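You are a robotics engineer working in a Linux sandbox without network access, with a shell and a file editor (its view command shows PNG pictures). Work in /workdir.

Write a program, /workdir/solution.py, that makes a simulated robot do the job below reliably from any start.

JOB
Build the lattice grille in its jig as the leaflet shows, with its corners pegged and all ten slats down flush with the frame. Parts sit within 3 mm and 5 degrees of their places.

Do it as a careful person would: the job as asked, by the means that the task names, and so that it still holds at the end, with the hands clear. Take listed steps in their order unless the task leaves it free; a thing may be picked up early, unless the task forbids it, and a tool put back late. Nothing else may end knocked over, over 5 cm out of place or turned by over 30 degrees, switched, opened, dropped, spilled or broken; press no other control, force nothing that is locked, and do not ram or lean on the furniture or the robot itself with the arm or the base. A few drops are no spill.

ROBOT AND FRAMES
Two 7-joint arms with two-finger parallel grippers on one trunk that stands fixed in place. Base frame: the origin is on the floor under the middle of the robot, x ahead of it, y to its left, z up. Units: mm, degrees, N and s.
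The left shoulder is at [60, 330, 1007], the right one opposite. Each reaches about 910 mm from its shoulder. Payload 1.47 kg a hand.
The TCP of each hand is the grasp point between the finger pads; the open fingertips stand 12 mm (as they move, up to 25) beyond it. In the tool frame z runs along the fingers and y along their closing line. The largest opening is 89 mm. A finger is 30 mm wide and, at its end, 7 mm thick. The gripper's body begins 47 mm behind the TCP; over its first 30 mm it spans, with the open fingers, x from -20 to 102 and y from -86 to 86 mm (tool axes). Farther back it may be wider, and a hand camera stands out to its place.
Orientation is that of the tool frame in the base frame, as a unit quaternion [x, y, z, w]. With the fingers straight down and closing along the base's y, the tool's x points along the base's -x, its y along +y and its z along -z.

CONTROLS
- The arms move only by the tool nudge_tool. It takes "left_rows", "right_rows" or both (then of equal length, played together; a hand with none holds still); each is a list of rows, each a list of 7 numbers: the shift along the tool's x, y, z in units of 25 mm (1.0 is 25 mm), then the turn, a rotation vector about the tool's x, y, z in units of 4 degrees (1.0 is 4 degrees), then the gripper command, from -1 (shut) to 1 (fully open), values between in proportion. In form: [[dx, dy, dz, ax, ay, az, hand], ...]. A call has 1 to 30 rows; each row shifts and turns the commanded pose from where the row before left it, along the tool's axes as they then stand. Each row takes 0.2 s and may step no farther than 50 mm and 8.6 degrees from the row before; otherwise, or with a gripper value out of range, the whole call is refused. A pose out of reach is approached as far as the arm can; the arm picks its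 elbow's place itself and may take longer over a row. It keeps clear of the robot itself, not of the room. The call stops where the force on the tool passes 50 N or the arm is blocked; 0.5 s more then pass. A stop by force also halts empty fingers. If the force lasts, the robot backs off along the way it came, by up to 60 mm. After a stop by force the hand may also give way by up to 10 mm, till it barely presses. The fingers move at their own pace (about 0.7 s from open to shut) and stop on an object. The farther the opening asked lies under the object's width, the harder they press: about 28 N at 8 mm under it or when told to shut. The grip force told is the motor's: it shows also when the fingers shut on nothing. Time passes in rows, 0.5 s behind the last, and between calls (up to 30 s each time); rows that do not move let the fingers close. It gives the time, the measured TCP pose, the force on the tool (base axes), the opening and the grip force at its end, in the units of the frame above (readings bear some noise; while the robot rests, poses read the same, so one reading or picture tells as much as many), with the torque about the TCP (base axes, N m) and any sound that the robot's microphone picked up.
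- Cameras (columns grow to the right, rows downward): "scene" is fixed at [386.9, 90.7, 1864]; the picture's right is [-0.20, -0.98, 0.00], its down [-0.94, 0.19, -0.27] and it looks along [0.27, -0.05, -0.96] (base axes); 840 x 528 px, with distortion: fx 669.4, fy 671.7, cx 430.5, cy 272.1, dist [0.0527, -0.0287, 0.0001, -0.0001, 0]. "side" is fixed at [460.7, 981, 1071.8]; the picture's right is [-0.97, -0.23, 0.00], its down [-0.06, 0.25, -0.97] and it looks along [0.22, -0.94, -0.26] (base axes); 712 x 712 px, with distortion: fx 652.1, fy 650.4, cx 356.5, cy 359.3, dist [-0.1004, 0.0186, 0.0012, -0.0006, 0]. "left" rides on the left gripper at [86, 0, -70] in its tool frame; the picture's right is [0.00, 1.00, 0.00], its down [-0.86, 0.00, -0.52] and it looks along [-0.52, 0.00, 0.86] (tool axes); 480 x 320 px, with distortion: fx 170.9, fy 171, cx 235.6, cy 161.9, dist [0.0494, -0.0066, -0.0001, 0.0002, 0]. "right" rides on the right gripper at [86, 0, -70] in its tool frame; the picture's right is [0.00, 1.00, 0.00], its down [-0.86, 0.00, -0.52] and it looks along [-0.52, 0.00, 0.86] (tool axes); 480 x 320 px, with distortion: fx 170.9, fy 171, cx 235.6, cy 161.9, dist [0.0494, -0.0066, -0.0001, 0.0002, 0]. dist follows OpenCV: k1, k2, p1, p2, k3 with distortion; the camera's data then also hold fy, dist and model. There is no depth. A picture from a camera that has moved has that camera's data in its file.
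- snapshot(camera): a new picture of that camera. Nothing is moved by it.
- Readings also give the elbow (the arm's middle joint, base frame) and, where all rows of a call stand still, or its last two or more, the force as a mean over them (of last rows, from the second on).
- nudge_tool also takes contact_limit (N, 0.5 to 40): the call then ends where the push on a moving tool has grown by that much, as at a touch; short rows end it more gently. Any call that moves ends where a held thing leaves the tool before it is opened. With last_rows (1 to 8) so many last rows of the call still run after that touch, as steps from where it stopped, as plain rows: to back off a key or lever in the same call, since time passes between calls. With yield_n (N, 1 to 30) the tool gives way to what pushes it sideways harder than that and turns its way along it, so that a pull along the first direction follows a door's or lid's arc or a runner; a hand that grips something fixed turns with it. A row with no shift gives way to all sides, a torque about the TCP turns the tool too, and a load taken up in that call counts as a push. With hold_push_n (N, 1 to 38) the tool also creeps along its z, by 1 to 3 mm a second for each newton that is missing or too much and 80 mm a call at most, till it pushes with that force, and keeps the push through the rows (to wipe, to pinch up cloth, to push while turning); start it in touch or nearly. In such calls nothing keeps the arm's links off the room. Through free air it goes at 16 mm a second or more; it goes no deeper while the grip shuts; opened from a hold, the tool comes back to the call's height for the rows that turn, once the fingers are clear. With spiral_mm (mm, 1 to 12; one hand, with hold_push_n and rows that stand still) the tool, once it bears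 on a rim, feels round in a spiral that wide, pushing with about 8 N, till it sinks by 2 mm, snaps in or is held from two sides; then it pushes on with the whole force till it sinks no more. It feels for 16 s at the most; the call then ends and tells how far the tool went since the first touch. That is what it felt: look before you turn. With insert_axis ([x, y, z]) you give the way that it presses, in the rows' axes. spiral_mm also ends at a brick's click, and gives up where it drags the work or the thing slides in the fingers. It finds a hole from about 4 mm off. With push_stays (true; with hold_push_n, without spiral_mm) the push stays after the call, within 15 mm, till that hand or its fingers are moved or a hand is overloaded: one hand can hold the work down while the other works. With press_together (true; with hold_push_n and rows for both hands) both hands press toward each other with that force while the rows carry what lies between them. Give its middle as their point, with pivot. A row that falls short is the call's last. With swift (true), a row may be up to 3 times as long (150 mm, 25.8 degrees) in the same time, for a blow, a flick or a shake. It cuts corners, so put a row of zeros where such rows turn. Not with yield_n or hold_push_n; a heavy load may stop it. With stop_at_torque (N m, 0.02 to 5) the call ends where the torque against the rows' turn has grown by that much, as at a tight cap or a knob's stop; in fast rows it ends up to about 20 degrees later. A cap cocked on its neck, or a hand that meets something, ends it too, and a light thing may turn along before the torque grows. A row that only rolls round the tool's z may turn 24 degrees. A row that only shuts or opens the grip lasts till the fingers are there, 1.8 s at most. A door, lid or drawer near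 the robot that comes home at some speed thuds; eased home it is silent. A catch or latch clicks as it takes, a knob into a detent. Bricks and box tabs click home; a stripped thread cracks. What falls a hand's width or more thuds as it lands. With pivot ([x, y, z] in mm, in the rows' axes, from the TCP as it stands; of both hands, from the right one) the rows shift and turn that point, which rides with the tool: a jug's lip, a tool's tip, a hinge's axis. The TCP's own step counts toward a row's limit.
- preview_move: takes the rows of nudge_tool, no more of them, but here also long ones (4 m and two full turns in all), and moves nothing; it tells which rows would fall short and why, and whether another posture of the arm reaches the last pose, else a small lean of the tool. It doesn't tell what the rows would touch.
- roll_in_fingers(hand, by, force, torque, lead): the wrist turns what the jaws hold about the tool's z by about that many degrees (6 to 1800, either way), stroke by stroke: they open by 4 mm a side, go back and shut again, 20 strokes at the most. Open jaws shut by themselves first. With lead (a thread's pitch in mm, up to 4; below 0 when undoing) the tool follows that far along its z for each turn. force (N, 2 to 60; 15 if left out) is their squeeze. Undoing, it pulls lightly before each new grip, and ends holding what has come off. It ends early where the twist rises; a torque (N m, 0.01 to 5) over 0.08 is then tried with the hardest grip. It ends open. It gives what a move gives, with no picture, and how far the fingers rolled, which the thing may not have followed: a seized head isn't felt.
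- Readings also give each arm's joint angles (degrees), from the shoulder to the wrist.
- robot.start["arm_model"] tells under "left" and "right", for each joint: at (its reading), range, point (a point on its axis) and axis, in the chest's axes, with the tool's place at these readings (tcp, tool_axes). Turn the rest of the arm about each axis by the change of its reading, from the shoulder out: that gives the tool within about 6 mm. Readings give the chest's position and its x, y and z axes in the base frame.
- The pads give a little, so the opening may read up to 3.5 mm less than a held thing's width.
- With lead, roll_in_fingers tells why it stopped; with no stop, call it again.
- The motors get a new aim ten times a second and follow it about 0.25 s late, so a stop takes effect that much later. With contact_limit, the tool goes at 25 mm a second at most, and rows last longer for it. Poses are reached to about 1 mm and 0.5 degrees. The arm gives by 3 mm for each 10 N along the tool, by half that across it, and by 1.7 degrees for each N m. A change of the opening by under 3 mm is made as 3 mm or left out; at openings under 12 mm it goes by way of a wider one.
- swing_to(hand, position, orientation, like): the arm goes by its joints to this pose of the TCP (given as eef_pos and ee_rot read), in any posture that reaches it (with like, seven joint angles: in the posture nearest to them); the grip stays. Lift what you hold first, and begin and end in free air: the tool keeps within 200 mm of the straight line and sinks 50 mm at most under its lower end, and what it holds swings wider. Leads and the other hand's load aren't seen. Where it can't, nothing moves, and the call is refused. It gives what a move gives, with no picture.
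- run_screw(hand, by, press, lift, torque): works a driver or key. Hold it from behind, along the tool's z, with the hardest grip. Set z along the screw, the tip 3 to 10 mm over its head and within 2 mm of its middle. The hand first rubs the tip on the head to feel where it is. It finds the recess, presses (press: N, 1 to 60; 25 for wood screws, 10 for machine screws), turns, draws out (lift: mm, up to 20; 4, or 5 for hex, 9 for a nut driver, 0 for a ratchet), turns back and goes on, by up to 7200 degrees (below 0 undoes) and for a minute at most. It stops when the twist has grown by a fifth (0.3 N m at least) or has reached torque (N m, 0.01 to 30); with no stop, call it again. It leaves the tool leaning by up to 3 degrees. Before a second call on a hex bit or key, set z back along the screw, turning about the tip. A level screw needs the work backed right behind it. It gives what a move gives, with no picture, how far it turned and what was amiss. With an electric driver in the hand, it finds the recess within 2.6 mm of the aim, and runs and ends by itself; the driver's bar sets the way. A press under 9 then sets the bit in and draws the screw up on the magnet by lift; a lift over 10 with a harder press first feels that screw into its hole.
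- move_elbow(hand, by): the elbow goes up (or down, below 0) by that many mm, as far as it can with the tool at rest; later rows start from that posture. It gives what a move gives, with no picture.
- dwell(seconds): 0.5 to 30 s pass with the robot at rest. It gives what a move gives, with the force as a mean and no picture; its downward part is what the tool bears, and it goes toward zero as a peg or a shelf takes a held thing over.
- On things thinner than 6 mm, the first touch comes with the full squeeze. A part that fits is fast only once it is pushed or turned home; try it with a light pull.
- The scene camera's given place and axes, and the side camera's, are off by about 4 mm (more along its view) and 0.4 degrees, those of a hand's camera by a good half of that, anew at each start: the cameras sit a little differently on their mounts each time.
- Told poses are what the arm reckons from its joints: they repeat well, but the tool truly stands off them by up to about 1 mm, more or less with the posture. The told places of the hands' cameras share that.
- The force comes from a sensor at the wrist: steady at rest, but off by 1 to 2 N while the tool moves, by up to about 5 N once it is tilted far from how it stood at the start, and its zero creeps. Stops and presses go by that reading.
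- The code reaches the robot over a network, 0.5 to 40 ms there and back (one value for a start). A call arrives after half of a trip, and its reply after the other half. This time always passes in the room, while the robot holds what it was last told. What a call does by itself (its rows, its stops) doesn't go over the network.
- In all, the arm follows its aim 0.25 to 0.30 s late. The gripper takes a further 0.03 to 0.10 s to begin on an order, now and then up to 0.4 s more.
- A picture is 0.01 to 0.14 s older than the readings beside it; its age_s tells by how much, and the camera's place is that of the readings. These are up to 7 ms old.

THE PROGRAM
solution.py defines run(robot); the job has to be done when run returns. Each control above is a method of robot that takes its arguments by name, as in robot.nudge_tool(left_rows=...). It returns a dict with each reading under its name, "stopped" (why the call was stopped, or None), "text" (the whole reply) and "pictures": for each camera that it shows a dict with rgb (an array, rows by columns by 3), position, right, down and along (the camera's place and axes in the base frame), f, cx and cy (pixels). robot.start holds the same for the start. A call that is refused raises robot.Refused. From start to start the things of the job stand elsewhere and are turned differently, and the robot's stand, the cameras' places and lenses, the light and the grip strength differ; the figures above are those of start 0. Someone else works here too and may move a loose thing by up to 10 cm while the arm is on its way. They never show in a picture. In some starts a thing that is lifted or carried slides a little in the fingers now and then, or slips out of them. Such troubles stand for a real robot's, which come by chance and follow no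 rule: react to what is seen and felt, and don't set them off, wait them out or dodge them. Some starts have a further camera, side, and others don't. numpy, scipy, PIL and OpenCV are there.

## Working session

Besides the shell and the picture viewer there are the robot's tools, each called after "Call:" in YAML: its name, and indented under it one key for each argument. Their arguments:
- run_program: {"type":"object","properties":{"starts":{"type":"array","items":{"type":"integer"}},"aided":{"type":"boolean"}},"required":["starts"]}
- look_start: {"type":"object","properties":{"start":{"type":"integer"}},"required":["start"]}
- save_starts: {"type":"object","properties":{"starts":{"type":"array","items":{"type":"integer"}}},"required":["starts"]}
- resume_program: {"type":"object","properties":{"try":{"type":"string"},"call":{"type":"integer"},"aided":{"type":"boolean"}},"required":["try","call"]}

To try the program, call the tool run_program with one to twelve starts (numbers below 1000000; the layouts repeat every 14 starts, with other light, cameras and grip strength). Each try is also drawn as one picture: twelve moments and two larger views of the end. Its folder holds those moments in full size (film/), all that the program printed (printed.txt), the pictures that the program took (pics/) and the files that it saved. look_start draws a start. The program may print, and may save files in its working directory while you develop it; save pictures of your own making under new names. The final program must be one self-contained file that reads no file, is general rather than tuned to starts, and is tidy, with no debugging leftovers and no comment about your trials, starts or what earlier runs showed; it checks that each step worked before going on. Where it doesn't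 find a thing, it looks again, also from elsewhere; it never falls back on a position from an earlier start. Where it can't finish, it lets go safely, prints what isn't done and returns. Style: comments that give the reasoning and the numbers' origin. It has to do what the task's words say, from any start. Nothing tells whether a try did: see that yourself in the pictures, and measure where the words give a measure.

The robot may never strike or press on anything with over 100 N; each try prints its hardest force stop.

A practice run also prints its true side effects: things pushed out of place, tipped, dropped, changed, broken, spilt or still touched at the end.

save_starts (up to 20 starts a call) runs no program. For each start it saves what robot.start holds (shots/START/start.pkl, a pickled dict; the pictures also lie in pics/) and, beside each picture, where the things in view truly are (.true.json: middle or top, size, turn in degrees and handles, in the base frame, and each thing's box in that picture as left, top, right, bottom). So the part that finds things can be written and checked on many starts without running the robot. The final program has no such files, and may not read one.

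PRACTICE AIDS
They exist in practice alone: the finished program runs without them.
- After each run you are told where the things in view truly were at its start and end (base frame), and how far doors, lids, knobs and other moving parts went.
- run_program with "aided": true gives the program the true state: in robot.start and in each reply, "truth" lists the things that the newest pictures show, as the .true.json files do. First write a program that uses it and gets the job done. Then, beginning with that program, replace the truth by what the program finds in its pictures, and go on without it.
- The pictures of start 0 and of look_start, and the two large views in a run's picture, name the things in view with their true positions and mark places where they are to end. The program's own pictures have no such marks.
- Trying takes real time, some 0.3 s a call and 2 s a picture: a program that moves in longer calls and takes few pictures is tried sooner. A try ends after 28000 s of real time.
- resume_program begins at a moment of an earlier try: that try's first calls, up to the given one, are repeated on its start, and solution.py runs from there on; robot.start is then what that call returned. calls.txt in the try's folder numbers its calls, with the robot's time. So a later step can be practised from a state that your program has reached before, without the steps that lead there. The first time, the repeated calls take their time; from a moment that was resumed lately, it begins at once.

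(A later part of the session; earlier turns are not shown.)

View /workdir/dev/out/a.png

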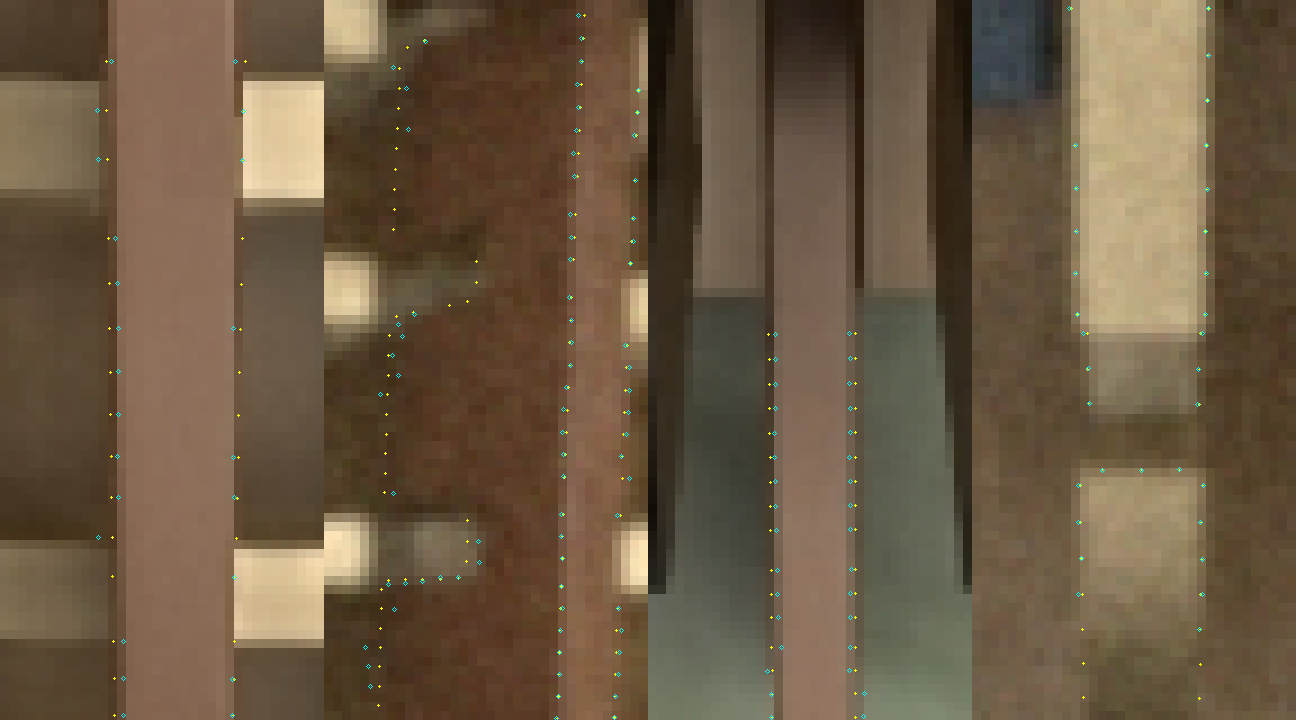

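```bash
cd /workdir/dev; ls; wc -l src/*; cat build.py; cat devkit.py; cat n.sh
```

```text
build.py
crop.py
devkit.py
e1.py
e2.py
e3.py
e4.py
e5.py
geo.json
geo.pkl
geo.py
keep.pkl
keep.py
lib.py
mont.py
n.sh
out
rect.py
replay.py
src
t1.py
t2.py
t3.py
t4.py
t5.py
t6.py
tab.py
v0.py
worlds.pkl
xlib.py
   67 src/10_geometry.py
  212 src/20_shapes.py
  218 src/30_vision.py
   75 src/40_survey.py
  122 src/50_arm.py
  107 src/60_plan.py
  307 src/70_job.py
 1108 total
"""build.py [experiment.py] [NAME=value] | final"""
import glob,sys,re
src=''.join(open(f).read() for f in sorted(glob.glob('/workdir/dev/src/[1-9]*.py')))
if sys.argv[1:]==['final']:
    src=''.join(l for l in src.splitlines(True) if '#DEV' not in l).rstrip()+'\n'
else:
    src+=open('/workdir/dev/devkit.py').read()
    for f in sys.argv[1:]: src+=f+'\n' if '=' in f else open(f).read()
    src+='''
_run = run
def run(robot):
    spy = Spy(robot)
    try: _run(spy)
    except Exception:
        import traceback; note(traceback.format_exc(limit=-3))
    finally: spy.save(); note('cpu %.0f' % _tm.process_time(), 'time', spy.last['time'])
'''
compile(src,'s','exec'); open('/workdir/solution.py','w').write(src); print(len(src.splitlines()),'lines')
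# ---- dev only ----
import pickle as _pk, os as _os, time as _tm
np.set_printoptions(precision=2, suppress=True, linewidth=200)
class Spy:
    now = None
    def __init__(s, robot):
        s.r = robot; s.start = robot.start; s.Refused = robot.Refused; s.log = [('start', {}, robot.start)]; s.last = dict(robot.start); Spy.now = s
    def __getattr__(s, n):
        def call(**k):
            r = getattr(s.r, n)(**k); s.log.append((n, k, r)); s.last.update(r)
            if r.get('stopped'): note('   STOP', r['stopped'][11:18] + (' touch' if 'as was asked' in r['stopped'] else r['stopped'][18:200]))
            return r
        return call
    def save(s): _pk.dump(s.log, open('log.pkl', 'wb'))
def note(*a): print('[%d]' % (len(Spy.now.log) - 1 if Spy.now else 0), *a, file=open('notes.txt', 'a') if Spy.now else None)
def truth(thing):
    c = thing.at(0, 0, thing.shape.size[2] / 2); T = [t for t in Spy.now.last.get('truth', []) if thing.shape.name in t['name']]
    if not T: return ''
    t = min(T, key=lambda t: norm(t['centre'] - c)); return 'true%s y%d t%d' % (t['centre'] - c, t['yaw'], t['tilt'])
def show(view, things, others, tag=''):
    im = cv2.resize(view.rgb[..., ::-1].astype(np.uint8), None, fx=2, fy=2, interpolation=cv2.INTER_CUBIC); out = []
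    for t in things:
        o = Outline(view, t, others)
        if len(o):
            m, f = o.measure(1.5); ok = f & (abs(m) < 1)
            for p, k in zip(o.pixels, ok): cv2.circle(im, tuple(((p + .5) * 2 - .5).round().astype(int).tolist()), 1, (0, 255, 255) if k else (0, 0, 255), -1)
            out.append('%d/%.2f/%.2f' % (len(o), ok.mean(), np.median(abs(m[f])) if f.any() else 9))
        else: out.append('-')
    _os.makedirs('seen', exist_ok=True); show.n = getattr(show, 'n', 0) + 1
    cv2.imwrite('seen/%03d%s.jpg' % (show.n, tag), im); return '#%d %s' % (show.n, out[0])
def six(p): return between(np.eye(4), p)
def preset(robot):
    job = Job(robot); job.jig.pose = step(734.83, 20.2, 739.85, rz=.04)
    job.arms[0].mount.pose = step(0.24, -0.21, -2.02, -0.04, 0.07, 0.12); job.arms[1].mount.pose = step(1.53, 2.75, 0.54, 0.03, -0.06, -0.22)
    return job
_SH = {s.name: s for s in (RAIL, STILE, PEG, MAPLE_SLAT, WALNUT_SLAT, JIG, BENCH, PEG_BLOCK, MAPLE_RACK, WALNUT_RACK)}
RESUME, UPTO = None, 99
def state(job): return dict(world=[(t.shape.name, t.pose, t in job.loose, job.built.get(t)) for t in job.world], mounts=[m.pose for m in (job.scene_mount, job.arms[0].mount, job.arms[1].mount)], aims=[(a.aim, a.opening) for a in job.arms])
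def checkpoint(job):
    n = len(Spy.now.log) - 1 + (RESUME[1] if RESUME else 0); _pk.dump(state(job), open('cp%d.pkl' % n, 'wb')); note('== checkpoint', n, 'built', len(job.built))
def restore(job, f=None):
    if not RESUME and not f: return False
    d = _pk.load(open(f or '/workdir/runs/%s/cp%d.pkl' % RESUME, 'rb')); job.world = []
    for name, pose, loose, built in d['world']:
        t = Thing(_SH[name], pose); job.world.append(t)
        if loose: job.loose.append(t)
        if built is not None: job.built[t] = built
    job.bench, job.jig = job.world[:2]
    for m, p in zip((job.scene_mount, job.arms[0].mount, job.arms[1].mount), d['mounts']): m.pose = p
    for a, (p, o) in zip(job.arms, d['aims']): a.aim, a.opening = p, o
    return True
#!/bin/bash
# print the notes of a run, compactly
d=$(ls -d /workdir/runs/${1:-}* | tail -1); sed -E 's/ +/ /g; s/\[ /[/g; s/ \]/]/g; s/([ [\/-])0\./\1./g' $d/notes.txt
```

```bash
cd /workdir/dev; cat src/10_geometry.py src/20_shapes.py
```

```text
import collections
import functools
import itertools

import cv2
import numpy as np
from scipy.ndimage import gaussian_filter1d
from scipy.spatial.transform import Rotation

# ---------------------------------------------------------------------------
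# Poses: 4 x 4 matrices in the base frame, mm and degrees
# ---------------------------------------------------------------------------

inv = np.linalg.inv
norm = np.linalg.norm


def step(x=0.0, y=0.0, z=0.0, rx=0.0, ry=0.0, rz=0.0):
    """The pose with this origin and this rotation vector."""
    pose = np.eye(4)
    pose[:3, :3] = cv2.Rodrigues(np.radians([rx, ry, rz]))[0]
    pose[:3, 3] = x, y, z
    return pose


def between(a, b):
    """The six numbers of the step that leads from a to b, in a's axes."""
    d = inv(a) @ b
    return np.r_[d[:3, 3], Rotation.from_matrix(d[:3, :3]).as_rotvec(degrees=True)]


def apply(pose, points):
    return np.asarray(points, float) @ pose[:3, :3].T + pose[:3, 3]


def raised(pose, height):
    return step(z=height) @ pose


def heading(vector):
    return np.degrees(np.arctan2(vector[1], vector[0]))


def wrapped(angle):
    return (angle + 180) % 360 - 180


def unit(v):
    return v / np.maximum(norm(v, axis=-1, keepdims=True), 1e-9)


def dot(a, b):
    return (a * b).sum(-1)


def tilt_of(pose):
    return np.degrees(np.arccos(np.clip(pose[2, 2], -1, 1)))


def grid(*axes):
    return np.array(list(itertools.product(*axes)), float)


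def row(count, pitch):
    """Evenly spaced places, centred on zero."""
    return (np.arange(count) - (count - 1) / 2) * pitch


# ---------------------------------------------------------------------------
# The things: sizes were measured by fitting these models to close pictures
# ---------------------------------------------------------------------------

BENCH_Z = 740.0       # the bench top; the jig's fit corrects it
PITCH = 33.4          # from slat to slat, both ways
BAR_WIDTH, BAR_HEIGHT, LAP = 24.0, 28.0, 14.0
SLAT_WIDTH, SLAT_HEIGHT = 8.0, 24.0
NOTCH = 8.8           # so a slat has 0.4 mm of play to each side
RAIL_X, STILE_Y = 91.4, 125.0   # the frame's centre lines in the jig
BOARD, STOP_HEIGHT = 8.8, 9.4
RACK_PITCH, RACK_FLOOR = 38.0, 6.0
PEG_PITCH, PEG_FLOOR, SHANK = 46.0, 3.0, 24.0

# Colours of upward faces under middling light; only their ratios are used.
(GREEN, OAK, SHADED_OAK, PLY, BLUE, MAPLE, WALNUT, RACK_WOOD, PINE, EBONY, HOLE) = range(11)
COLOURS = np.array([(74, 86, 68), (158, 125, 74), (100, 78, 45), (128, 104, 65), (72, 93, 103),
                    (190, 178, 140), (86, 68, 51), (103, 85, 57), (183, 161, 105), (74, 68, 58),
                    (50, 36, 22)], np.float32)
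SIDE_SHADE = 0.55     # upright faces get about half the light
CIRCLE = np.array([step(rz=angle)[:3, 0] for angle in row(24, 15)])


class Boxes:
    """A shape made of boxes (x0, x1, y0, y1, z0, z1, colour) and bored holes.

    Its origin is the middle of its underside; x runs along its length.
    """

    def __init__(self, name, boxes, holes=(), turns=(0,)):
        self.name, self.holes, self.turns = name, holes, turns
        self.boxes = boxes = np.array(boxes, float)
        self.low, self.high = np.sort(boxes[:, :6].reshape(-1, 3, 2)).transpose(2, 0, 1)
        self.colours = boxes[:, 6].astype(int)
        self.bounds = np.array([self.low.min(0), self.high.max(0)])
        self.size = self.bounds[1] - self.bounds[0]
        self.outline = None

    def contains(self, points, margin=0.0):
        points = points[:, None]
        return ((points > self.low - margin) & (points < self.high + margin)).all(2).any(1)

    def edges(self, eye):
        """Points every 2.5 mm on the outer edges, and the edges' directions."""
        if self.outline is None:
            cuts = [np.unique(np.r_[self.low[:, a], self.high[:, a]].round(3)) for a in range(3)]
            points, directions = [], []
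            for a in range(3):
                spots = np.concatenate([(c + d) / 2 + row(int((d - c + 0.5) / 2.5), 2.5)
                                        for c, d in zip(cuts[a], cuts[a][1:])])
                trial = grid(*[spots if b == a else cuts[b] for b in range(3)])
                around = grid(*[[0] if b == a else [-0.02, 0.02] for b in range(3)])
                # On an outer edge just one of the four quarters around is solid.
                points.append(trial[sum(self.contains(trial + q) for q in around) == 1])
                directions.append(np.tile(np.eye(3)[a], (len(points[-1]), 1)))
            for *centre, radius in self.holes:
                points.append(centre + radius * CIRCLE)
                directions.append(np.cross([0, 0, 1], CIRCLE))
            self.outline = np.vstack(points), np.vstack(directions)
        return self.outline

    def hit(self, eye, rays):
        """Per ray: distance (inf for a miss), normal, colour and a number for the face."""
        a, b = (self.low - eye) / rays[:, None], (self.high - eye) / rays[:, None]
        enter = np.minimum(a, b)
        far = enter.max(2)
        far[(far > np.maximum(a, b).min(2)) | (far < 0)] = np.inf
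        each, box = np.arange(len(rays)), far.argmin(1)
        far, axis = far[each, box], enter[each, box].argmax(1)
        spot = eye + np.minimum(far, 1e4)[:, None] * rays
        colour, face = self.colours[box], 1000 * axis + spot[each, axis].round(1)
        for *centre, radius in self.holes:
            bored = (axis == 2) & (norm(spot - centre, axis=1) < radius)
            colour[bored], face[bored] = HOLE, 3000
        return far, -np.eye(3)[axis] * np.sign(rays), colour, face


class Cones:
    """A round shape made of cone frusta (z0, z1, radius at z0, radius at z1)."""

    def __init__(self, name, cones, colour):
        self.name, self.cones, self.colours = name, cones, [colour]
        self.turns = range(0, 360, 30)
        radius = np.max(np.array(cones)[:, 2:])
        self.bounds = np.array([(-radius, -radius, 0), (radius, radius, cones[-1][1])])
        self.size = self.bounds[1] - self.bounds[0]

    def contains(self, points, margin=0.0):
        out, z = norm(points[:, :2], axis=1) - margin, points[:, 2]
        return np.any([(z > z0 - margin) & (z < z1 + margin) & (out < max(r0, r1))
                       for z0, z1, r0, r1 in self.cones], axis=0)

    def edges(self, eye):
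        """Points on the rims and on the flanks' outline as seen from eye."""
        points, directions = [], []
        for z0, z1, r0, r1 in self.cones:
            for z, r in (z0, r0), (z1, r1):
                points.extend(r * CIRCLE + [0, 0, z])
                directions.extend(np.cross([0, 0, 1], CIRCLE))
            slope = (r1 - r0) / (z1 - z0)
            graze = (r0 + slope * (eye[2] - z0)) / max(norm(eye[:2]), 1e-6)
            if abs(graze) < 1:
                for z, side in grid(np.arange(z0 + 1, z1, 1.5), (-1, 1)):
                    a = np.arctan2(eye[1], eye[0]) + side * np.arccos(graze)
                    r = r0 + slope * (z - z0)
                    points.append((r * np.cos(a), r * np.sin(a), z))
                    directions.append((slope * np.cos(a), slope * np.sin(a), 1))
        return np.array(points), np.array(directions)

    def hit(self, eye, rays):
        """As Boxes.hit."""
        fars, normals = [], []
        for z0, z1, r0, r1 in self.cones:
            for z, r, sign in (z0, r0, -1), (z1, r1, 1):
                far = (z - eye[2]) / rays[:, 2]
                met = norm(eye[:2] + far[:, None] * rays[:, :2], axis=1) < r
                fars.append(np.where(met, far, np.inf))
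                normals.append(np.tile([0.0, 0.0, sign], (len(rays), 1)))
            slope = (r1 - r0) / (z1 - z0)
            r, growth = r0 + slope * (eye[2] - z0), slope * rays[:, 2]
            a = dot(rays[:, :2], rays[:, :2]) - growth ** 2
            b = rays[:, :2] @ eye[:2] - r * growth
            root = b * b - a * (eye[:2] @ eye[:2] - r * r)
            far = (-b - np.sqrt(abs(root))) / a
            spot = eye + far[:, None] * rays
            fars.append(np.where((root > 0) & (spot[:, 2] > z0) & (spot[:, 2] < z1), far, np.inf))
            normals.append(unit(spot * [1, 1, 0]))
        each, face = np.arange(len(rays)), np.argmin(fars, axis=0)
        return (np.array(fars)[face, each], np.array(normals)[face, each],
                np.full(len(rays), self.colours[0]), face)


def teeth(half_length, notches, width=NOTCH):
    """The stretches (from, to) that a row of notches leaves standing."""
    flanks = (row(notches, PITCH)[:, None] + [-width / 2, width / 2]).ravel()
    return np.r_[-half_length, flanks, half_length].reshape(-1, 2)


def frame_bar(name, hole_x, notches, lap_z):
    """A rail or stile: notches on its +y side, a bored half lap at each end."""
    w, shoulder, floor = BAR_WIDTH / 2, hole_x - 12.45, BAR_HEIGHT - SLAT_HEIGHT
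    boxes = [(-shoulder, shoulder, -w, 4, 0, BAR_HEIGHT, OAK),
             (-shoulder, shoulder, 4, w, 0, floor, SHADED_OAK)]
    boxes += [(a, b, 4, w, floor, BAR_HEIGHT, OAK) for a, b in teeth(shoulder, notches)]
    boxes += [(s * shoulder, s * (hole_x + w), -w, w, lap_z, lap_z + LAP, OAK) for s in (-1, 1)]
    holes = [(s * hole_x, 0, z, 4.1) for s in (-1, 1) for z in (lap_z, lap_z + LAP)]
    return Boxes(name, boxes, holes)


def slat(name, half_length, notches, width, comb_z, colour):
    """A slat, notched through the half of its height that begins at comb_z."""
    w, half = SLAT_WIDTH / 2, SLAT_HEIGHT / 2
    boxes = [(-half_length, half_length, -w, w, half - comb_z, SLAT_HEIGHT - comb_z, colour)]
    boxes += [(a, b, -w, w, comb_z, comb_z + half, colour)
              for a, b in teeth(half_length, notches, width)]
    return Boxes(name, boxes, turns=(0, 180))


def loaded(rack, part, count):
    """A rack with its slats as one shape: the row is easier to find than any one of them."""
    slats = [part.boxes + [0, 0, y, y, RACK_FLOOR, RACK_FLOOR, 0] for y in row(count, RACK_PITCH)]
    return Boxes(rack.name, np.vstack([rack.boxes] + slats), turns=rack.turns)


RAIL = frame_bar("rail", STILE_Y, 6, 0)
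STILE = frame_bar("stile", RAIL_X, 4, LAP)
MAPLE_SLAT = slat("maple slat", 86.8, 4, NOTCH, SLAT_HEIGHT / 2, MAPLE)
WALNUT_SLAT = slat("walnut slat", 120.3, 6, 9.0, 0, WALNUT)
PEG = Cones("peg", [(0, 1.5, 2.4, 3.6), (1.5, SHANK, 3.6, 3.6), (SHANK, 36, 7.4, 6.2)], EBONY)
PEG_BLOCK = Boxes("peg block", [(-88, 88, -17.1, 17.1, 0, 27, PINE)], turns=(0, 180))
MAPLE_RACK = Boxes("maple rack", [(-52, 52, -109, 109, 0, 13.6, RACK_WOOD)], turns=(0, 180))
WALNUT_RACK = Boxes("walnut rack", [(-62, 62, -71, 71, 0, 13.6, RACK_WOOD)], turns=(0, 180))
JIG = Boxes("jig", [(-121.9, 121.9, -155.5, 155.5, 0, BOARD, PLY)] + [
    (a * x0, a * x1, b * y0, b * y1, BOARD, BOARD + STOP_HEIGHT, BLUE)
    for a, b in grid((-1, 1), (-1, 1))
    for x0, x1, y0, y1 in [(104.6, 117.7, 94, 138.1), (74.6, 117.7, 138.1, 151.3),
                           (67.9, 78.7, 58.1, 75.5)]], turns=(0, 180))
BENCH = Boxes("bench", [(-3000, 3000, -3000, 3000, -30, 0, GREEN)])


def finger_length(gap):
    """How far the tips stand beyond the TCP, from touching the bench at these openings."""
    return np.interp(gap, [0, 24, 40, 60, 89], [25.0, 25.4, 24.3, 21.3, 12.5])


@functools.cache
def gripper_shape(gap, margin):
    """Pads, their backs, links and housing, in tool axes, grown by margin."""
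    tip, pad = finger_length(gap), gap / 2
    fingers = [(15.5, pad, pad + 7, tip - 40, tip), (8.5, pad, pad + 13.5, tip - 42, tip - 7.5),
               (15, pad, pad + 20, tip - 50, tip - 38), (15, min(pad, 12), pad + 32, -60, tip - 47),
               (9, pad, 54 + 0.36 * gap, -65, tip - 56)]
    boxes = [(-x - margin, x + margin, s * (y0 - margin), s * (y1 + margin), z0, z1 + margin, HOLE)
             for x, y0, y1, z0, z1 in fingers for s in (-1, 1)]
    boxes += [(-22 - margin, 22 + margin, -54, 54, -70, -45 + margin, HOLE),
              (-37, 33 + margin, -56, 56, -150, -62 + margin, HOLE)]
    return Boxes("gripper", boxes)


class Thing:
    """A shape and where it is believed to be."""

    def __init__(self, shape, pose):
        self.shape, self.pose = shape, pose

    def at(self, *point):
        return apply(self.pose, point)

    def corners(self):
        return apply(self.pose, grid(*self.shape.bounds.T))
```

```bash
cd /workdir/dev; cat src/30_vision.py
```

```text
# ---------------------------------------------------------------------------
# Seeing: the models' edges are laid over a picture and drawn onto its edges
# ---------------------------------------------------------------------------

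# Log colours are mixed into brightness, red against green and green against
# blue. Hue counts more, because the shading of a face is only roughly known.
TONE_MIX = np.array([[0.25, 0.3, 0.15], [1.6, -1.6, 0.0], [0.0, 1.0, -1.0]], np.float32)
DEEP_SHADOW = 0.55    # in tone: the board between the slats has 0.4 of its brightness
EDGE_SIGMA = 0.6      # px; three times the scatter, as neighbours' errors are alike


def tone(rgb):
    """Colour in a form whose differences don't depend on exposure or colour cast."""
    return np.log(np.maximum(rgb, 0) + 10) @ TONE_MIX.T


def cast(things, eye, rays):
    """What each ray meets first: distance, number of the thing, face, upness and colour."""
    far, who = np.full(len(rays), 1e5), np.full(len(rays), -1)
    face, up, colour = np.zeros(len(rays)), np.ones(len(rays)), np.zeros(len(rays), int)
    for number, thing in enumerate(things):
        origin, local = apply(inv(thing.pose), eye), rays @ thing.pose[:3, :3] + 1e-12
        a, b = (thing.shape.bounds[:, None] - origin) / local
        leave = np.maximum(a, b).min(1)
        some = np.flatnonzero((np.minimum(a, b).max(1) < np.minimum(leave, far)) & (leave > 0))
        if len(some):
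            distance, normal, paint, side = thing.shape.hit(origin, local[some])
            first = distance < far[some]
            some = some[first]
            far[some], who[some], face[some] = distance[first], number, side[first]
            up[some], colour[some] = normal[first] @ thing.pose[2, :3], paint[first]
    return far, who, face, up, colour


class Offset:
    """A small unknown correction of a camera's pose; fit() treats it as it does a thing."""

    def __init__(self):
        self.pose = np.eye(4)


class View:
    """A picture. mount corrects its camera's told pose, slop the arm's error in this posture."""

    def __init__(self, picture, mount):
        self.rgb = picture["rgb"].astype(np.float32)
        self.matrix = np.array([[picture["f"], 0, picture["cx"]],
                                [0, picture.get("fy", picture["f"]), picture["cy"]], [0, 0, 1]])
        self.distortion = np.array(picture.get("dist", np.zeros(5)), float)
        self.told = step(*picture["position"])
        axes = np.c_[picture["right"], picture["down"], picture["along"]]
        self.told[:3, :3] = Rotation.from_matrix(axes).as_matrix()
        self.mount, self.slop = mount, Offset()
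        self.screens = []     # parts of the robot that stand in the picture

    @property
    def pose(self):
        return self.told @ self.mount.pose @ self.slop.pose

    def project(self, points):
        local = apply(inv(self.pose), points)
        x, y = np.moveaxis(local[..., :2] / np.maximum(local[..., 2:], 1e-3), -1, 0)
        k1, k2, p1, p2, k3 = self.distortion
        r2 = np.minimum(x * x + y * y, 4)    # the polynomial holds only inside the picture
        k = 1 + r2 * (k1 + r2 * (k2 + r2 * k3))
        bent = np.stack([x * k + 2 * p1 * x * y + p2 * (r2 + 2 * x * x),
                         y * k + 2 * p2 * x * y + p1 * (r2 + 2 * y * y)], -1)
        return bent * self.matrix.diagonal()[:2] + self.matrix[:2, 2]

    def rays(self, pixels):
        flat = cv2.undistortPointsIter(pixels.reshape(-1, 1, 2), self.matrix, self.distortion,
                                       None, None, (cv2.TERM_CRITERIA_COUNT, 12, 0))[:, 0]
        return unit(np.c_[flat, np.ones(len(flat))]) @ self.pose[:3, :3].T

    def shows(self, pixels, border=5):
        return ((pixels > border) & (pixels < np.array(self.rgb.shape[1::-1]) - border - 1)).all(-1)

    def flow(self, points, pose):
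        """Pixels that points move per mm or degree of a step of pose: points x 6 x 2."""
        here, local = self.project(points), apply(inv(pose), points)
        return np.stack([self.project(apply(pose @ step(*small), local)) - here
                         for small in 0.01 * np.eye(6)], 1) / 0.01


def sample(image, pixels, how=cv2.INTER_LINEAR):
    spots = pixels.reshape(len(pixels), -1, 2).astype(np.float32)
    return cv2.remap(image, spots, None, how).reshape(*pixels.shape[:-1], -1)


class Outline:
    """The edge points of a thing that a view should show, and the change of tone across each."""

    def __init__(self, view, thing, others):
        self.view = view
        eye = view.pose[:3, 3]
        points, directions = thing.shape.edges(apply(inv(thing.pose), eye))
        points = apply(thing.pose, points)
        pixels = view.project(points)
        along = view.project(points + directions @ thing.pose[:3, :3].T) - pixels
        depth = norm(points - eye, axis=1)
        # Edges seen nearly end on have no clear direction.
        keep = view.shows(pixels) & (norm(along, axis=1) * depth > 0.35 * view.matrix[0, 0])
        points, pixels, along, depth = points[keep], pixels[keep], unit(along[keep]), depth[keep]
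        across, change = along[:, ::-1] * [-1, 1], np.zeros((0, 3))
        keep = np.zeros(0, bool)
        if len(points):
            # Rays just beside the edge tell whether it is in sight; rays 2 px
            # off tell whether another edge lies near enough to blur into it.
            beside = pixels[:, None] + across[:, None] * np.array([[-2], [-0.05], [0.05], [2]])
            scene = [thing] + view.screens + [other for other in others if other is not thing]
            far, who, face, up, colour = (
                a.reshape(-1, 4) for a in cast(scene, eye, view.rays(beside)))
            face = face + 1e4 * who
            shade = np.interp(up, [0.2, 0.8], [SIDE_SHADE, 1])
            tones = tone(COLOURS[colour] * shade[..., None])
            change = tones[:, 2] - tones[:, 1]
            # Floors and flanks may lie in deep shadow: count only on the
            # difference in brightness that is there either way.
            dim = DEEP_SHADOW * (np.isin(colour, [GREEN, PLY, RACK_WOOD]) | (up < 0.5))
            change[:, 0] = np.clip(0, change[:, 0] - dim[:, 2], change[:, 0] + dim[:, 1])
            on_edge = abs(far[:, 1:3] - depth[:, None]) < 1.5
            own = who[:, 1:3] == 0
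            if thing.shape is PEG:
                # It is so dark that nothing shows but its silhouette.
                face[who == 0], lost = 0, own.all(1)
            else:
                # Where a face stands on another thing, the edge is lost in shadow.
                lost = on_edge.all(1) & ~own.all(1) & (own & (up[:, 1:3] < 0.5)).any(1)
            keep = ((on_edge & own).any(1) & (far[:, 1:3].min(1) > depth - 1.5) & ~lost
                    & (face[:, 0] == face[:, 1]) & (face[:, 2] == face[:, 3])
                    & ~((who > 0) & (who <= len(view.screens))).any(1)
                    & (norm(change, axis=1) > 0.12))
        self.points, self.pixels, self.change = points[keep], pixels[keep], change[keep]
        self.along, self.across = along[keep], across[keep]

    def __len__(self):
        return len(self.points)

    def measure(self, reach):
        """Per point: how many pixels across the true edge lies, and whether one was found."""
        ticks = np.arange(-reach - 2, reach + 2.01, 0.25)
        spots = (self.pixels[:, None, None] + self.across[:, None, None] * ticks[:, None, None]
                 + self.along[:, None, None] * row(3, 1.0)[:, None])
        profile = sample(self.view.rgb, spots, cv2.INTER_CUBIC).mean(2)
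        steep = norm(gaussian_filter1d(profile, 2.8, axis=1, order=1), axis=2)
        tones = tone(gaussian_filter1d(profile, 2.0, axis=1))
        seen = tones[:, 14:-2] - tones[:, 2:-14]      # over 1.5 px to each side
        share = dot(seen, self.change[:, None]) / dot(self.change, self.change)[:, None]
        before, here, after = steep[:, 7:-9], steep[:, 8:-8], steep[:, 9:-7]
        ticks = ticks[8:-8]
        worth = ((here >= before) & (here > after) & (share > 0.25)) * np.minimum(share, 1)
        worth = worth * np.sqrt(here)
        each, best = np.arange(len(self)), (worth * np.exp(-(ticks / reach) ** 2)).argmax(1)
        peak = 0.125 * (before - after) / np.minimum(before - 2 * here + after, -1e-6)
        return ticks[best] + np.clip(peak[each, best], -0.2, 0.2), worth[each, best] > 0

    def agreement(self):
        """The share of these points at which the picture has the expected edge."""
        if len(self) < 8:
            return 0.0
        miss, found = self.measure(1.5)
        return float(np.mean(found & (abs(miss) < 1)))


def search(view, thing, others, steps):
    """Move the thing by that one of the steps after which its outline fits best."""
    outline = Outline(view, thing, others)
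    if len(outline) < 8:
        return
    # Edges along the thing are many and those across it few; both get the same say.
    flow = view.flow(outline.points, thing.pose)
    crosswise = abs(dot(unit(flow[:, 0]), outline.across)) > 0.5
    some = np.concatenate([kind[::len(kind) // 90 + 1] for kind in
                           (np.flatnonzero(crosswise), np.flatnonzero(~crosswise))])
    spots = outline.pixels[some] + np.einsum("sk,pkc->spc", steps, flow[some], optimize=True)
    tones, side = tone(cv2.GaussianBlur(view.rgb, (0, 0), 0.8)), 1.5 * outline.across[some]
    change = outline.change[some].astype(np.float32)
    share = dot(sample(tones, spots + side) - sample(tones, spots - side), change)
    score = (np.clip(share / dot(change, change), -0.3, 0.8) * view.shows(spots)).mean(1)
    # Among equals, the smallest step wins.
    score -= 0.01 * norm(steps / (abs(steps).max(0) + 1e-9), axis=1)
    thing.pose = thing.pose @ step(*steps[score.argmax()])


def fit(views, things, others, slack, reaches=(2.5, 1.5)):
    """Robust least squares on the edges of things, which others may hide.

    slack maps each thing or camera offset that may change to how far its six
    numbers may be off (one sigma). Each round seeks edges within its reach.
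    """
    free = list(slack)
    first = [item.pose for item in free]
    stiffness = np.maximum(np.concatenate([slack[item] for item in free]), 1e-3) ** -2.0
    for reach in reaches:
        slopes, misses = [np.zeros((0, 6 * len(free)))], [np.zeros(0)]
        for view, thing in itertools.product(views, things):
            outline = Outline(view, thing, others)
            if len(outline):
                miss, found = outline.measure(reach)
                slope = np.zeros((len(outline), len(free), 6))
                for item, pose, sign in ((thing, thing.pose, 1), (view.mount, view.pose, -1),
                                         (view.slop, view.pose, -1)):
                    if item in slack:
                        slope[:, free.index(item)] = sign * dot(view.flow(outline.points, pose),
                                                                outline.across[:, None])
                slopes.append(slope[found].reshape(-1, 6 * len(free)))
                misses.append(miss[found])
        slope, miss = np.vstack(slopes), np.concatenate(misses)
        gone = np.concatenate([between(pose, item.pose) for pose, item in zip(first, free)])
        change = np.zeros(len(gone))
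        for scale in reach, reach / 2, 0.6, 0.6:
            weight = (1 + ((miss - slope @ change) / scale) ** 2) ** -2 / EDGE_SIGMA ** 2
            change = np.linalg.solve((slope.T * weight) @ slope + np.diag(stiffness),
                                     (slope.T * weight) @ miss - stiffness * gone)
        for item, small in zip(free, change.reshape(-1, 6)):
            item.pose = item.pose @ step(*small)
```

```bash
cd /workdir/dev; cat src/40_survey.py src/50_arm.py
```

```text
# ---------------------------------------------------------------------------
# Finding things anywhere on the bench in the scene camera's picture
# ---------------------------------------------------------------------------

CELL = 2.0            # mm; about a pixel of the scene camera
MAP_X, MAP_Y = np.arange(470, 1080, CELL), np.arange(-600, 700, CELL)   # all the arms can reach
FLAT = np.array([1, 1, 0, 0, 0, 1])    # the steps that a thing lying on the bench can make


def likeness(view, colour, height):
    """A map of the bench from above: how much the level at this height looks like the colour."""
    pixels = view.project(grid(MAP_X, MAP_Y, [height])).reshape(len(MAP_X), len(MAP_Y), 2)
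    tones = tone(sample(view.rgb, pixels))
    # The green top fills most of the map and serves as the grey card.
    seen = tones[view.shows(pixels)]
    green = np.median(seen[seen[:, 1] < np.percentile(seen[:, 1], 45)], axis=0)
    miss = tones - green - (tone(COLOURS[colour]) - tone(COLOURS[GREEN]))
    return np.exp(-dot(miss, miss) / (2 * 0.13 ** 2)).astype(np.float32)


def candidates(view, thing, others, count):
    """The best few poses, shifted and turned on the bench, at which the thing's top shows."""
    stance = step(*-thing.pose[:2, 3], 0) @ thing.pose
    stance = step(rz=-heading(stance[:3, 0])) @ stance
    corners = Thing(thing.shape, stance).corners()
    top, radius = corners[:, 2].max(), norm(corners[:, :2], axis=1).max()
    like = likeness(view, thing.shape.colours[-1], top)
    eye = view.pose[:3, 3]
    for other in others:
        shadow = other.corners()
        if shadow[:, 2].max() > top - 8:
            shadow = eye + (shadow - eye) * (top - eye[2]) / (shadow[:, 2:] - eye[2])
            cells = (shadow[:, 1::-1] - [MAP_Y[0], MAP_X[0]]) / CELL
            cv2.fillConvexPoly(like, cv2.convexHull(cells.round().astype(np.int32)), 0)
    ticks = row(2 * int(radius / CELL) + 13, CELL)
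    level = top - (18 if thing.shape is RAIL else 5)    # a rail's low laps look like its top
    face = thing.shape.contains(apply(inv(stance), grid(ticks, ticks, [level])))
    face = face.reshape(len(ticks), -1).astype(np.float32)
    rim = cv2.dilate(face, np.ones((11, 11))) - face
    # The colour should fill the face and stop at its rim. The ends count
    # most, as they alone tell a rail from a stile.
    face, rim = (part * (1 + 6 * (ticks[:, None] / radius) ** 4) for part in (face, rim))
    pattern = (face / face.sum() - rim / rim.sum()).astype(np.float32)
    best, best_yaw = np.full(like.shape, -1.0), np.zeros(like.shape)
    for yaw in range(0, 180, 3):
        turn = cv2.getRotationMatrix2D((len(ticks) // 2,) * 2, yaw, 1)
        score = cv2.filter2D(like, -1, cv2.warpAffine(pattern, turn, pattern.shape),
                             borderType=cv2.BORDER_CONSTANT)
        best_yaw[score > best], best = yaw, np.maximum(score, best)
    for _ in range(count):
        i, j = np.unravel_index(best.argmax(), best.shape)
        pose = step(MAP_X[i], MAP_Y[j], rz=best_yaw[i, j])
        yield pose @ stance, best[i, j]
        cells = (apply(pose, corners * 1.5)[:, 1::-1] - [MAP_Y[0], MAP_X[0]]) / CELL
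        cv2.fillConvexPoly(best, cv2.convexHull(cells.round().astype(np.int32)), -1)


def find(view, thing, others):
    """Look for the thing all over the bench, others left aside. True if it was found."""
    trials = []
    for pose, score in candidates(view, thing, others, 3):
        for turn in (0,) if 180 in thing.shape.turns else (0, 180):
            trial = Thing(thing.shape, pose @ step(rz=turn))
            search(view, trial, others, grid(row(9, 1.5), row(5, 1.5), [0], [0], [0], row(5, 0.8)))
            fit([view], [trial], others, {trial: 3 * FLAT})
            trials.append((score + Outline(view, trial, others).agreement(), trial.pose))
    print('   ', thing.shape.name, np.array([t[0] for t in trials])) if VERBOSE else 0  #DEV
    worth, pose = max(trials, key=lambda trial: trial[0])
    thing.worth = [t[0] for t in trials] #DEV
    if worth > 0.8:
        thing.pose = pose
    return worth > 0.8

VERBOSE = False  #DEV

# ---------------------------------------------------------------------------
# An arm
# ---------------------------------------------------------------------------

# Link lengths, from robot.start["arm_model"].
UPPER_ARM, FOREARM, FOREARM_KINK, WRIST_OFFSET, HAND = 297.7, 351.2, 12.75, 76.0, 247.0
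MOST_STRETCH = UPPER_ARM + FOREARM - 4
LEAST_BEND = 14.0     # degrees; a straighter wrist flips over
MOST_TWIST = 150.0    # degrees; the last joint ends at 175
OPEN = 89.0
TRAVEL_Z = BENCH_Z + 75      # the peg heads in the frame are the highest things, at 49
DOWN = step(rx=180)          # fingers down, camera toward +x


class Arm:
    """An arm with its gripper and camera."""

    def __init__(self, robot, name):
        self.robot, self.name, self.side = robot, name, 1 if name == "left" else -1
        self.shoulder = np.array([60, 330 * self.side, 1007])
        self.read(robot.start)
        self.aim, self.opening = self.pose, self.gap
        self.mount = Offset()
        self.bias = np.eye(4)     # from its told pose to its true one, as last seen over the jig
        self.load, self.hold = None, None     # what it holds, and that thing's pose in the tool

    def read(self, reply):
        self.pose = step(*reply[self.name + "_eef_pos"])
        self.pose[:3, :3] = Rotation.from_quat(reply[self.name + "_ee_rot"]).as_matrix()
        self.gap = reply[self.name + "_finger_gap"]
        self.force = np.array(reply[self.name + "_wrist_force"])

    def can_reach(self, poses):
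        """Whether the arm gets to these tool poses with elbow and wrist still bent."""
        x, y, z, tcp = np.moveaxis(poses[..., :3, :], -1, 0)
        out = tcp - HAND * z - self.shoulder
        along = dot(out, z)
        across = np.hypot(dot(out, x), dot(out, y)) - WRIST_OFFSET
        stretch = np.hypot(along, across)
        cosine = (stretch ** 2 + FOREARM ** 2 - UPPER_ARM ** 2) / (2 * FOREARM * stretch)
        bend = np.degrees(np.arctan2(across, along) - np.arccos(np.clip(cosine, -1, 1)))
        twist = np.degrees(np.arctan2(dot(out, y), dot(out, x)))
        return ((stretch < MOST_STRETCH) & (bend - FOREARM_KINK > LEAST_BEND)
                & (abs(twist) < MOST_TWIST))

    def bearing(self, point):
        return heading(point - self.shoulder)

    def leaning(self, point, lean, twist=0.0):
        """The tool at point, fingers leaning away from the shoulder, camera twisted from there."""
        return step(*point, rz=self.bearing(point)) @ step(ry=-lean) @ step(rz=twist) @ DOWN

    def swing(self, start, end):
        """Poses from start to end that turn about the upright, so that a load stays level."""
        turn = inv(start[:3, :3].T) @ end[:3, :3].T
        turn = heading((turn[0, 0] + turn[1, 1], turn[0, 1] - turn[1, 0]))
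        # Of the two ways round, take the one on which the camera doesn't pass the shoulder.
        a, b = (self.bearing(p[:3, 3]) + wrapped(heading(p[:3, 0]) - self.bearing(p[:3, 3]))
                for p in (start, end))
        turn = b - a + wrapped(turn - (b - a))
        rest = between(step(rz=turn) @ start, end)[3:]
        shift = end[:3, 3] - start[:3, 3]
        count = int(max(norm(shift) / 40, (abs(turn) + norm(rest)) / 8)) + 1
        # Where the straight way is out of reach, bow it back or up.
        bows = grid(np.arange(0, -200, -5), [0], np.arange(0, 200, 5))
        bows = bows[norm(bows, axis=1).argsort()]
        for share in np.arange(1, count + 1) / count:
            pose = step(rz=share * turn) @ start @ step(0, 0, 0, *share * rest)
            point = start[:3, 3] + share * shift
            trials = np.tile(pose, (len(bows), 1, 1))
            trials[:, :3, 3] = apply(step(*point, rz=self.bearing(point)), bows)
            yield trials[self.can_reach(trials).argmax()]

    def move(self, *poses, stride=45.0, **options):
        """Go through the poses, by at most stride mm a row. False if something stopped it."""
        rows = []
        for pose in poses:
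            way = between(self.aim, pose)
            count = int(max(norm(way[:3]) / stride, norm(way[3:]) / 8.3)) + 1
            for left in range(count, 0, -1):
                part = between(self.aim, pose) / left
                part[:3] = part[:3].round(1)      # as the robot rounds them
                rows.append([*(part / [25, 25, 25, 4, 4, 4]).tolist(),
                             float(min(2 * self.opening / OPEN - 1, 1))])
                self.aim = self.aim @ step(*part)
        for first in range(0, len(rows), 30):
            reply = self.robot.nudge_tool(**{self.name + "_rows": rows[first:first + 30]}, **options)
            self.read(reply)
            if reply["stopped"]:
                break
        # Rows count from the commanded pose, which a stop sets to where the tool is.
        if reply["stopped"] or norm(between(self.aim, self.pose)) > 5:
            if not reply['stopped']: note('   SHORT', self.name, between(self.aim, self.pose), reply[self.name + '_joint angles'])  #DEV
            self.aim = self.pose
        if self.load:
            self.load.pose = self.pose @ self.hold
        return not reply["stopped"]

    def trim_aim(self):
        """At rest in free air, the readings show where the commanded pose is, with some noise."""
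        miss = between(self.aim, self.pose)
        self.aim = self.aim @ step(*miss * (0.4 if norm(miss) < 1 else 0.8))

    def grip(self, opening):
        self.opening = opening
        self.move(self.aim)

    def high(self, pose):
        """The pose, raised until fingers and load pass over everything on the bench."""
        points = grid((-16, 16), (-self.opening / 2 - 7, self.opening / 2 + 7), [26])
        if self.load:
            points = np.vstack([points, Thing(self.load.shape, self.hold).corners()])
        return raised(pose, max(0, TRAVEL_Z - apply(pose, points)[:, 2].min()))

    def travel(self, pose):
        """Up, across and down to the pose."""
        if norm(between(self.aim, pose)) < 0.01:
            return True
        up = self.high(self.aim)
        return self.move(*self.swing(self.aim, up), *self.swing(up, self.high(pose)), pose)
```

```bash
cd /workdir/dev; cat src/60_plan.py
```

```text
# ---------------------------------------------------------------------------
# Where each part goes and how to hold it on the way
# ---------------------------------------------------------------------------

# opening: of the fingers on their way down; bite: how far they reach under the
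# part's top; rims: heights over its seat at which it has to thread into
# something; play: the room it has there from side to side.
Handling = collections.namedtuple("Handling", "opening bite rims play")
HANDLING = {RAIL: Handling(38, 18, [STOP_HEIGHT], 1.9),
            STILE: Handling(38, 18, [LAP], 1.5),
            PEG: Handling(28, 10.5, [SHANK], 1.0),
            MAPLE_SLAT: Handling(19, 13, [SLAT_HEIGHT], 0.8),
            WALNUT_SLAT: Handling(19, 12, [SLAT_HEIGHT, SLAT_HEIGHT / 2], 0.8)}

# The leaflet's steps 2 to 6, as poses in the jig. The far rail comes first
# because it changes grip on the board, which then is still empty.
FLUSH = BOARD + BAR_HEIGHT
SEATS = ([(RAIL, step(s * RAIL_X, 0, BOARD, rz=90 * s)) for s in (1, -1)]
         + [(STILE, step(0, s * STILE_Y, BOARD, rz=90 + 90 * s)) for s in (1, -1)]
         + [(PEG, step(x, y, FLUSH - SHANK)) for x, y in grid((RAIL_X, -RAIL_X), row(2, 2 * STILE_Y))]
         + [(MAPLE_SLAT, step(0, y, FLUSH - SLAT_HEIGHT)) for y in row(6, -PITCH)]
         + [(WALNUT_SLAT, step(x, 0, FLUSH - SLAT_HEIGHT, rz=90)) for x in row(4, PITCH)])
# Places on the jig's board that both arms reach, to change grip or hand.
STOPOVERS = [step(x, y, BOARD, rz=turn) for x, y, turn in grid([-36], (-12, 12), (-90, 90))]


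def grasp_pose(shape, offset, turn, pitch, roll):
    """The tool in the frame of a standing part. Pitch leans it in the pads' plane, roll across."""
    pose, tip = step(rz=turn) @ step(rx=roll) @ step(ry=-pitch) @ DOWN, finger_length(0)
    # The pads' corners are rounded by 4 mm; a pitched pad holds near its lower one.
    lowest = apply(pose, grid(row(2, 23), row(2, shape.size[1]), [tip - 4]))[:, 2].min() - 4
    x, y, _ = apply(pose, (-9 * min(pitch / 25, 1), 0, tip - 7))
    depth = HANDLING[shape].bite + abs(roll) / 6      # so that the higher pad gets a hold too
    return step(offset - x, -y, shape.size[2] - depth - lowest) @ pose


@functools.cache
def grasps(shape):
    """Ways to take a part: the tool before and after the fingers shut, and a cost for each.

    The far half of the bench is beyond an upright hand, so the hand has to
    lean. Pitch does no harm. Roll tips the part over into line with the pads,
    which only the frame bars are free to do.
    """
    if shape is PEG:
        ways = grid([0], range(0, 360, 30), range(0, 41, 5), [0])
    else:
        rolls = range(-18, 19, 3) if shape in (RAIL, STILE) else [0]
        ways = grid(row(5 if shape.size[0] > 220 else 3, PITCH), (0, 180), range(0, 46, 5), rolls)
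    offset, _, pitch, roll = ways.T
    return (np.array([grasp_pose(shape, *way) for way in ways]),
            np.array([grasp_pose(shape, *way[:3], 0) for way in ways]),
            abs(roll) / 2 + abs(pitch - 10) / 10 + (offset / 30) ** 2)


def collides(thing, others, margin):
    points = apply(thing.pose, thing.shape.edges(np.zeros(3))[0])
    points = points[points[:, 2] < TRAVEL_Z]
    return any(other.shape.contains(apply(inv(other.pose), points), margin).any()
               for other in others)


@functools.cache
def tilts(shape):
    """Sideways leans, least first, with which a part still starts in its seat: (angle, step)."""
    most = {PEG: 0, RAIL: 18, STILE: 18}.get(shape, 9)
    pivot = step(z=shape.size[1] / 12)    # so that the overhanging flank takes up any error
    return [(angle, pivot @ step(rx=angle) @ inv(pivot))
            for angle in sorted(range(-most, most + 1), key=abs)]


Carry = collections.namedtuple("Carry", "cost arm grasp goal")


def best_carry(arms, thing, goal, others):
    """The best way to take the thing to the goal in one grip, or None."""
    poses, holds, costs = grasps(thing.shape)
    hand, options = gripper_shape(HANDLING[thing.shape].opening, 0), []
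    for arm in arms:
        takes = arm.can_reach(thing.pose @ poses) & arm.can_reach(raised(thing.pose, 30) @ poses)
        for turn in thing.shape.turns:
            end, left = goal @ step(rz=turn), takes.copy()
            for angle, tilt in tilts(thing.shape):
                tools = end @ tilt @ holds
                puts = left & arm.can_reach(tools) & arm.can_reach(raised(tools, 30))
                options += [Carry(costs[i] + 2 * abs(angle), arm, poses[i], end)
                            for i in np.flatnonzero(puts)]
                left &= ~puts
    options.sort(key=lambda option: option.cost)
    return next((option for option in options[:300]
                 if not collides(Thing(hand, thing.pose @ option.grasp), others, -0.5)), None)


def best_start(arms, thing, goal, others):
    """The first carry of the best way to the goal, with a stopover if that is better."""
    options = [best_carry(arms, thing, goal, others)]
    if thing.shape in (RAIL, STILE):
        jig = next(other for other in others if other.shape is JIG)
        for place in STOPOVERS:
            waiting = Thing(thing.shape, jig.pose @ place)
            first = best_carry(arms, thing, waiting.pose, others)
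            second = first and best_carry(arms, waiting, goal, others)
            if second and not collides(Thing(thing.shape, raised(waiting.pose, 6)), others, 5):
                options.append(first._replace(cost=first.cost / 2 + second.cost + 6))
    return min(filter(None, options), key=lambda option: option.cost, default=None)
```

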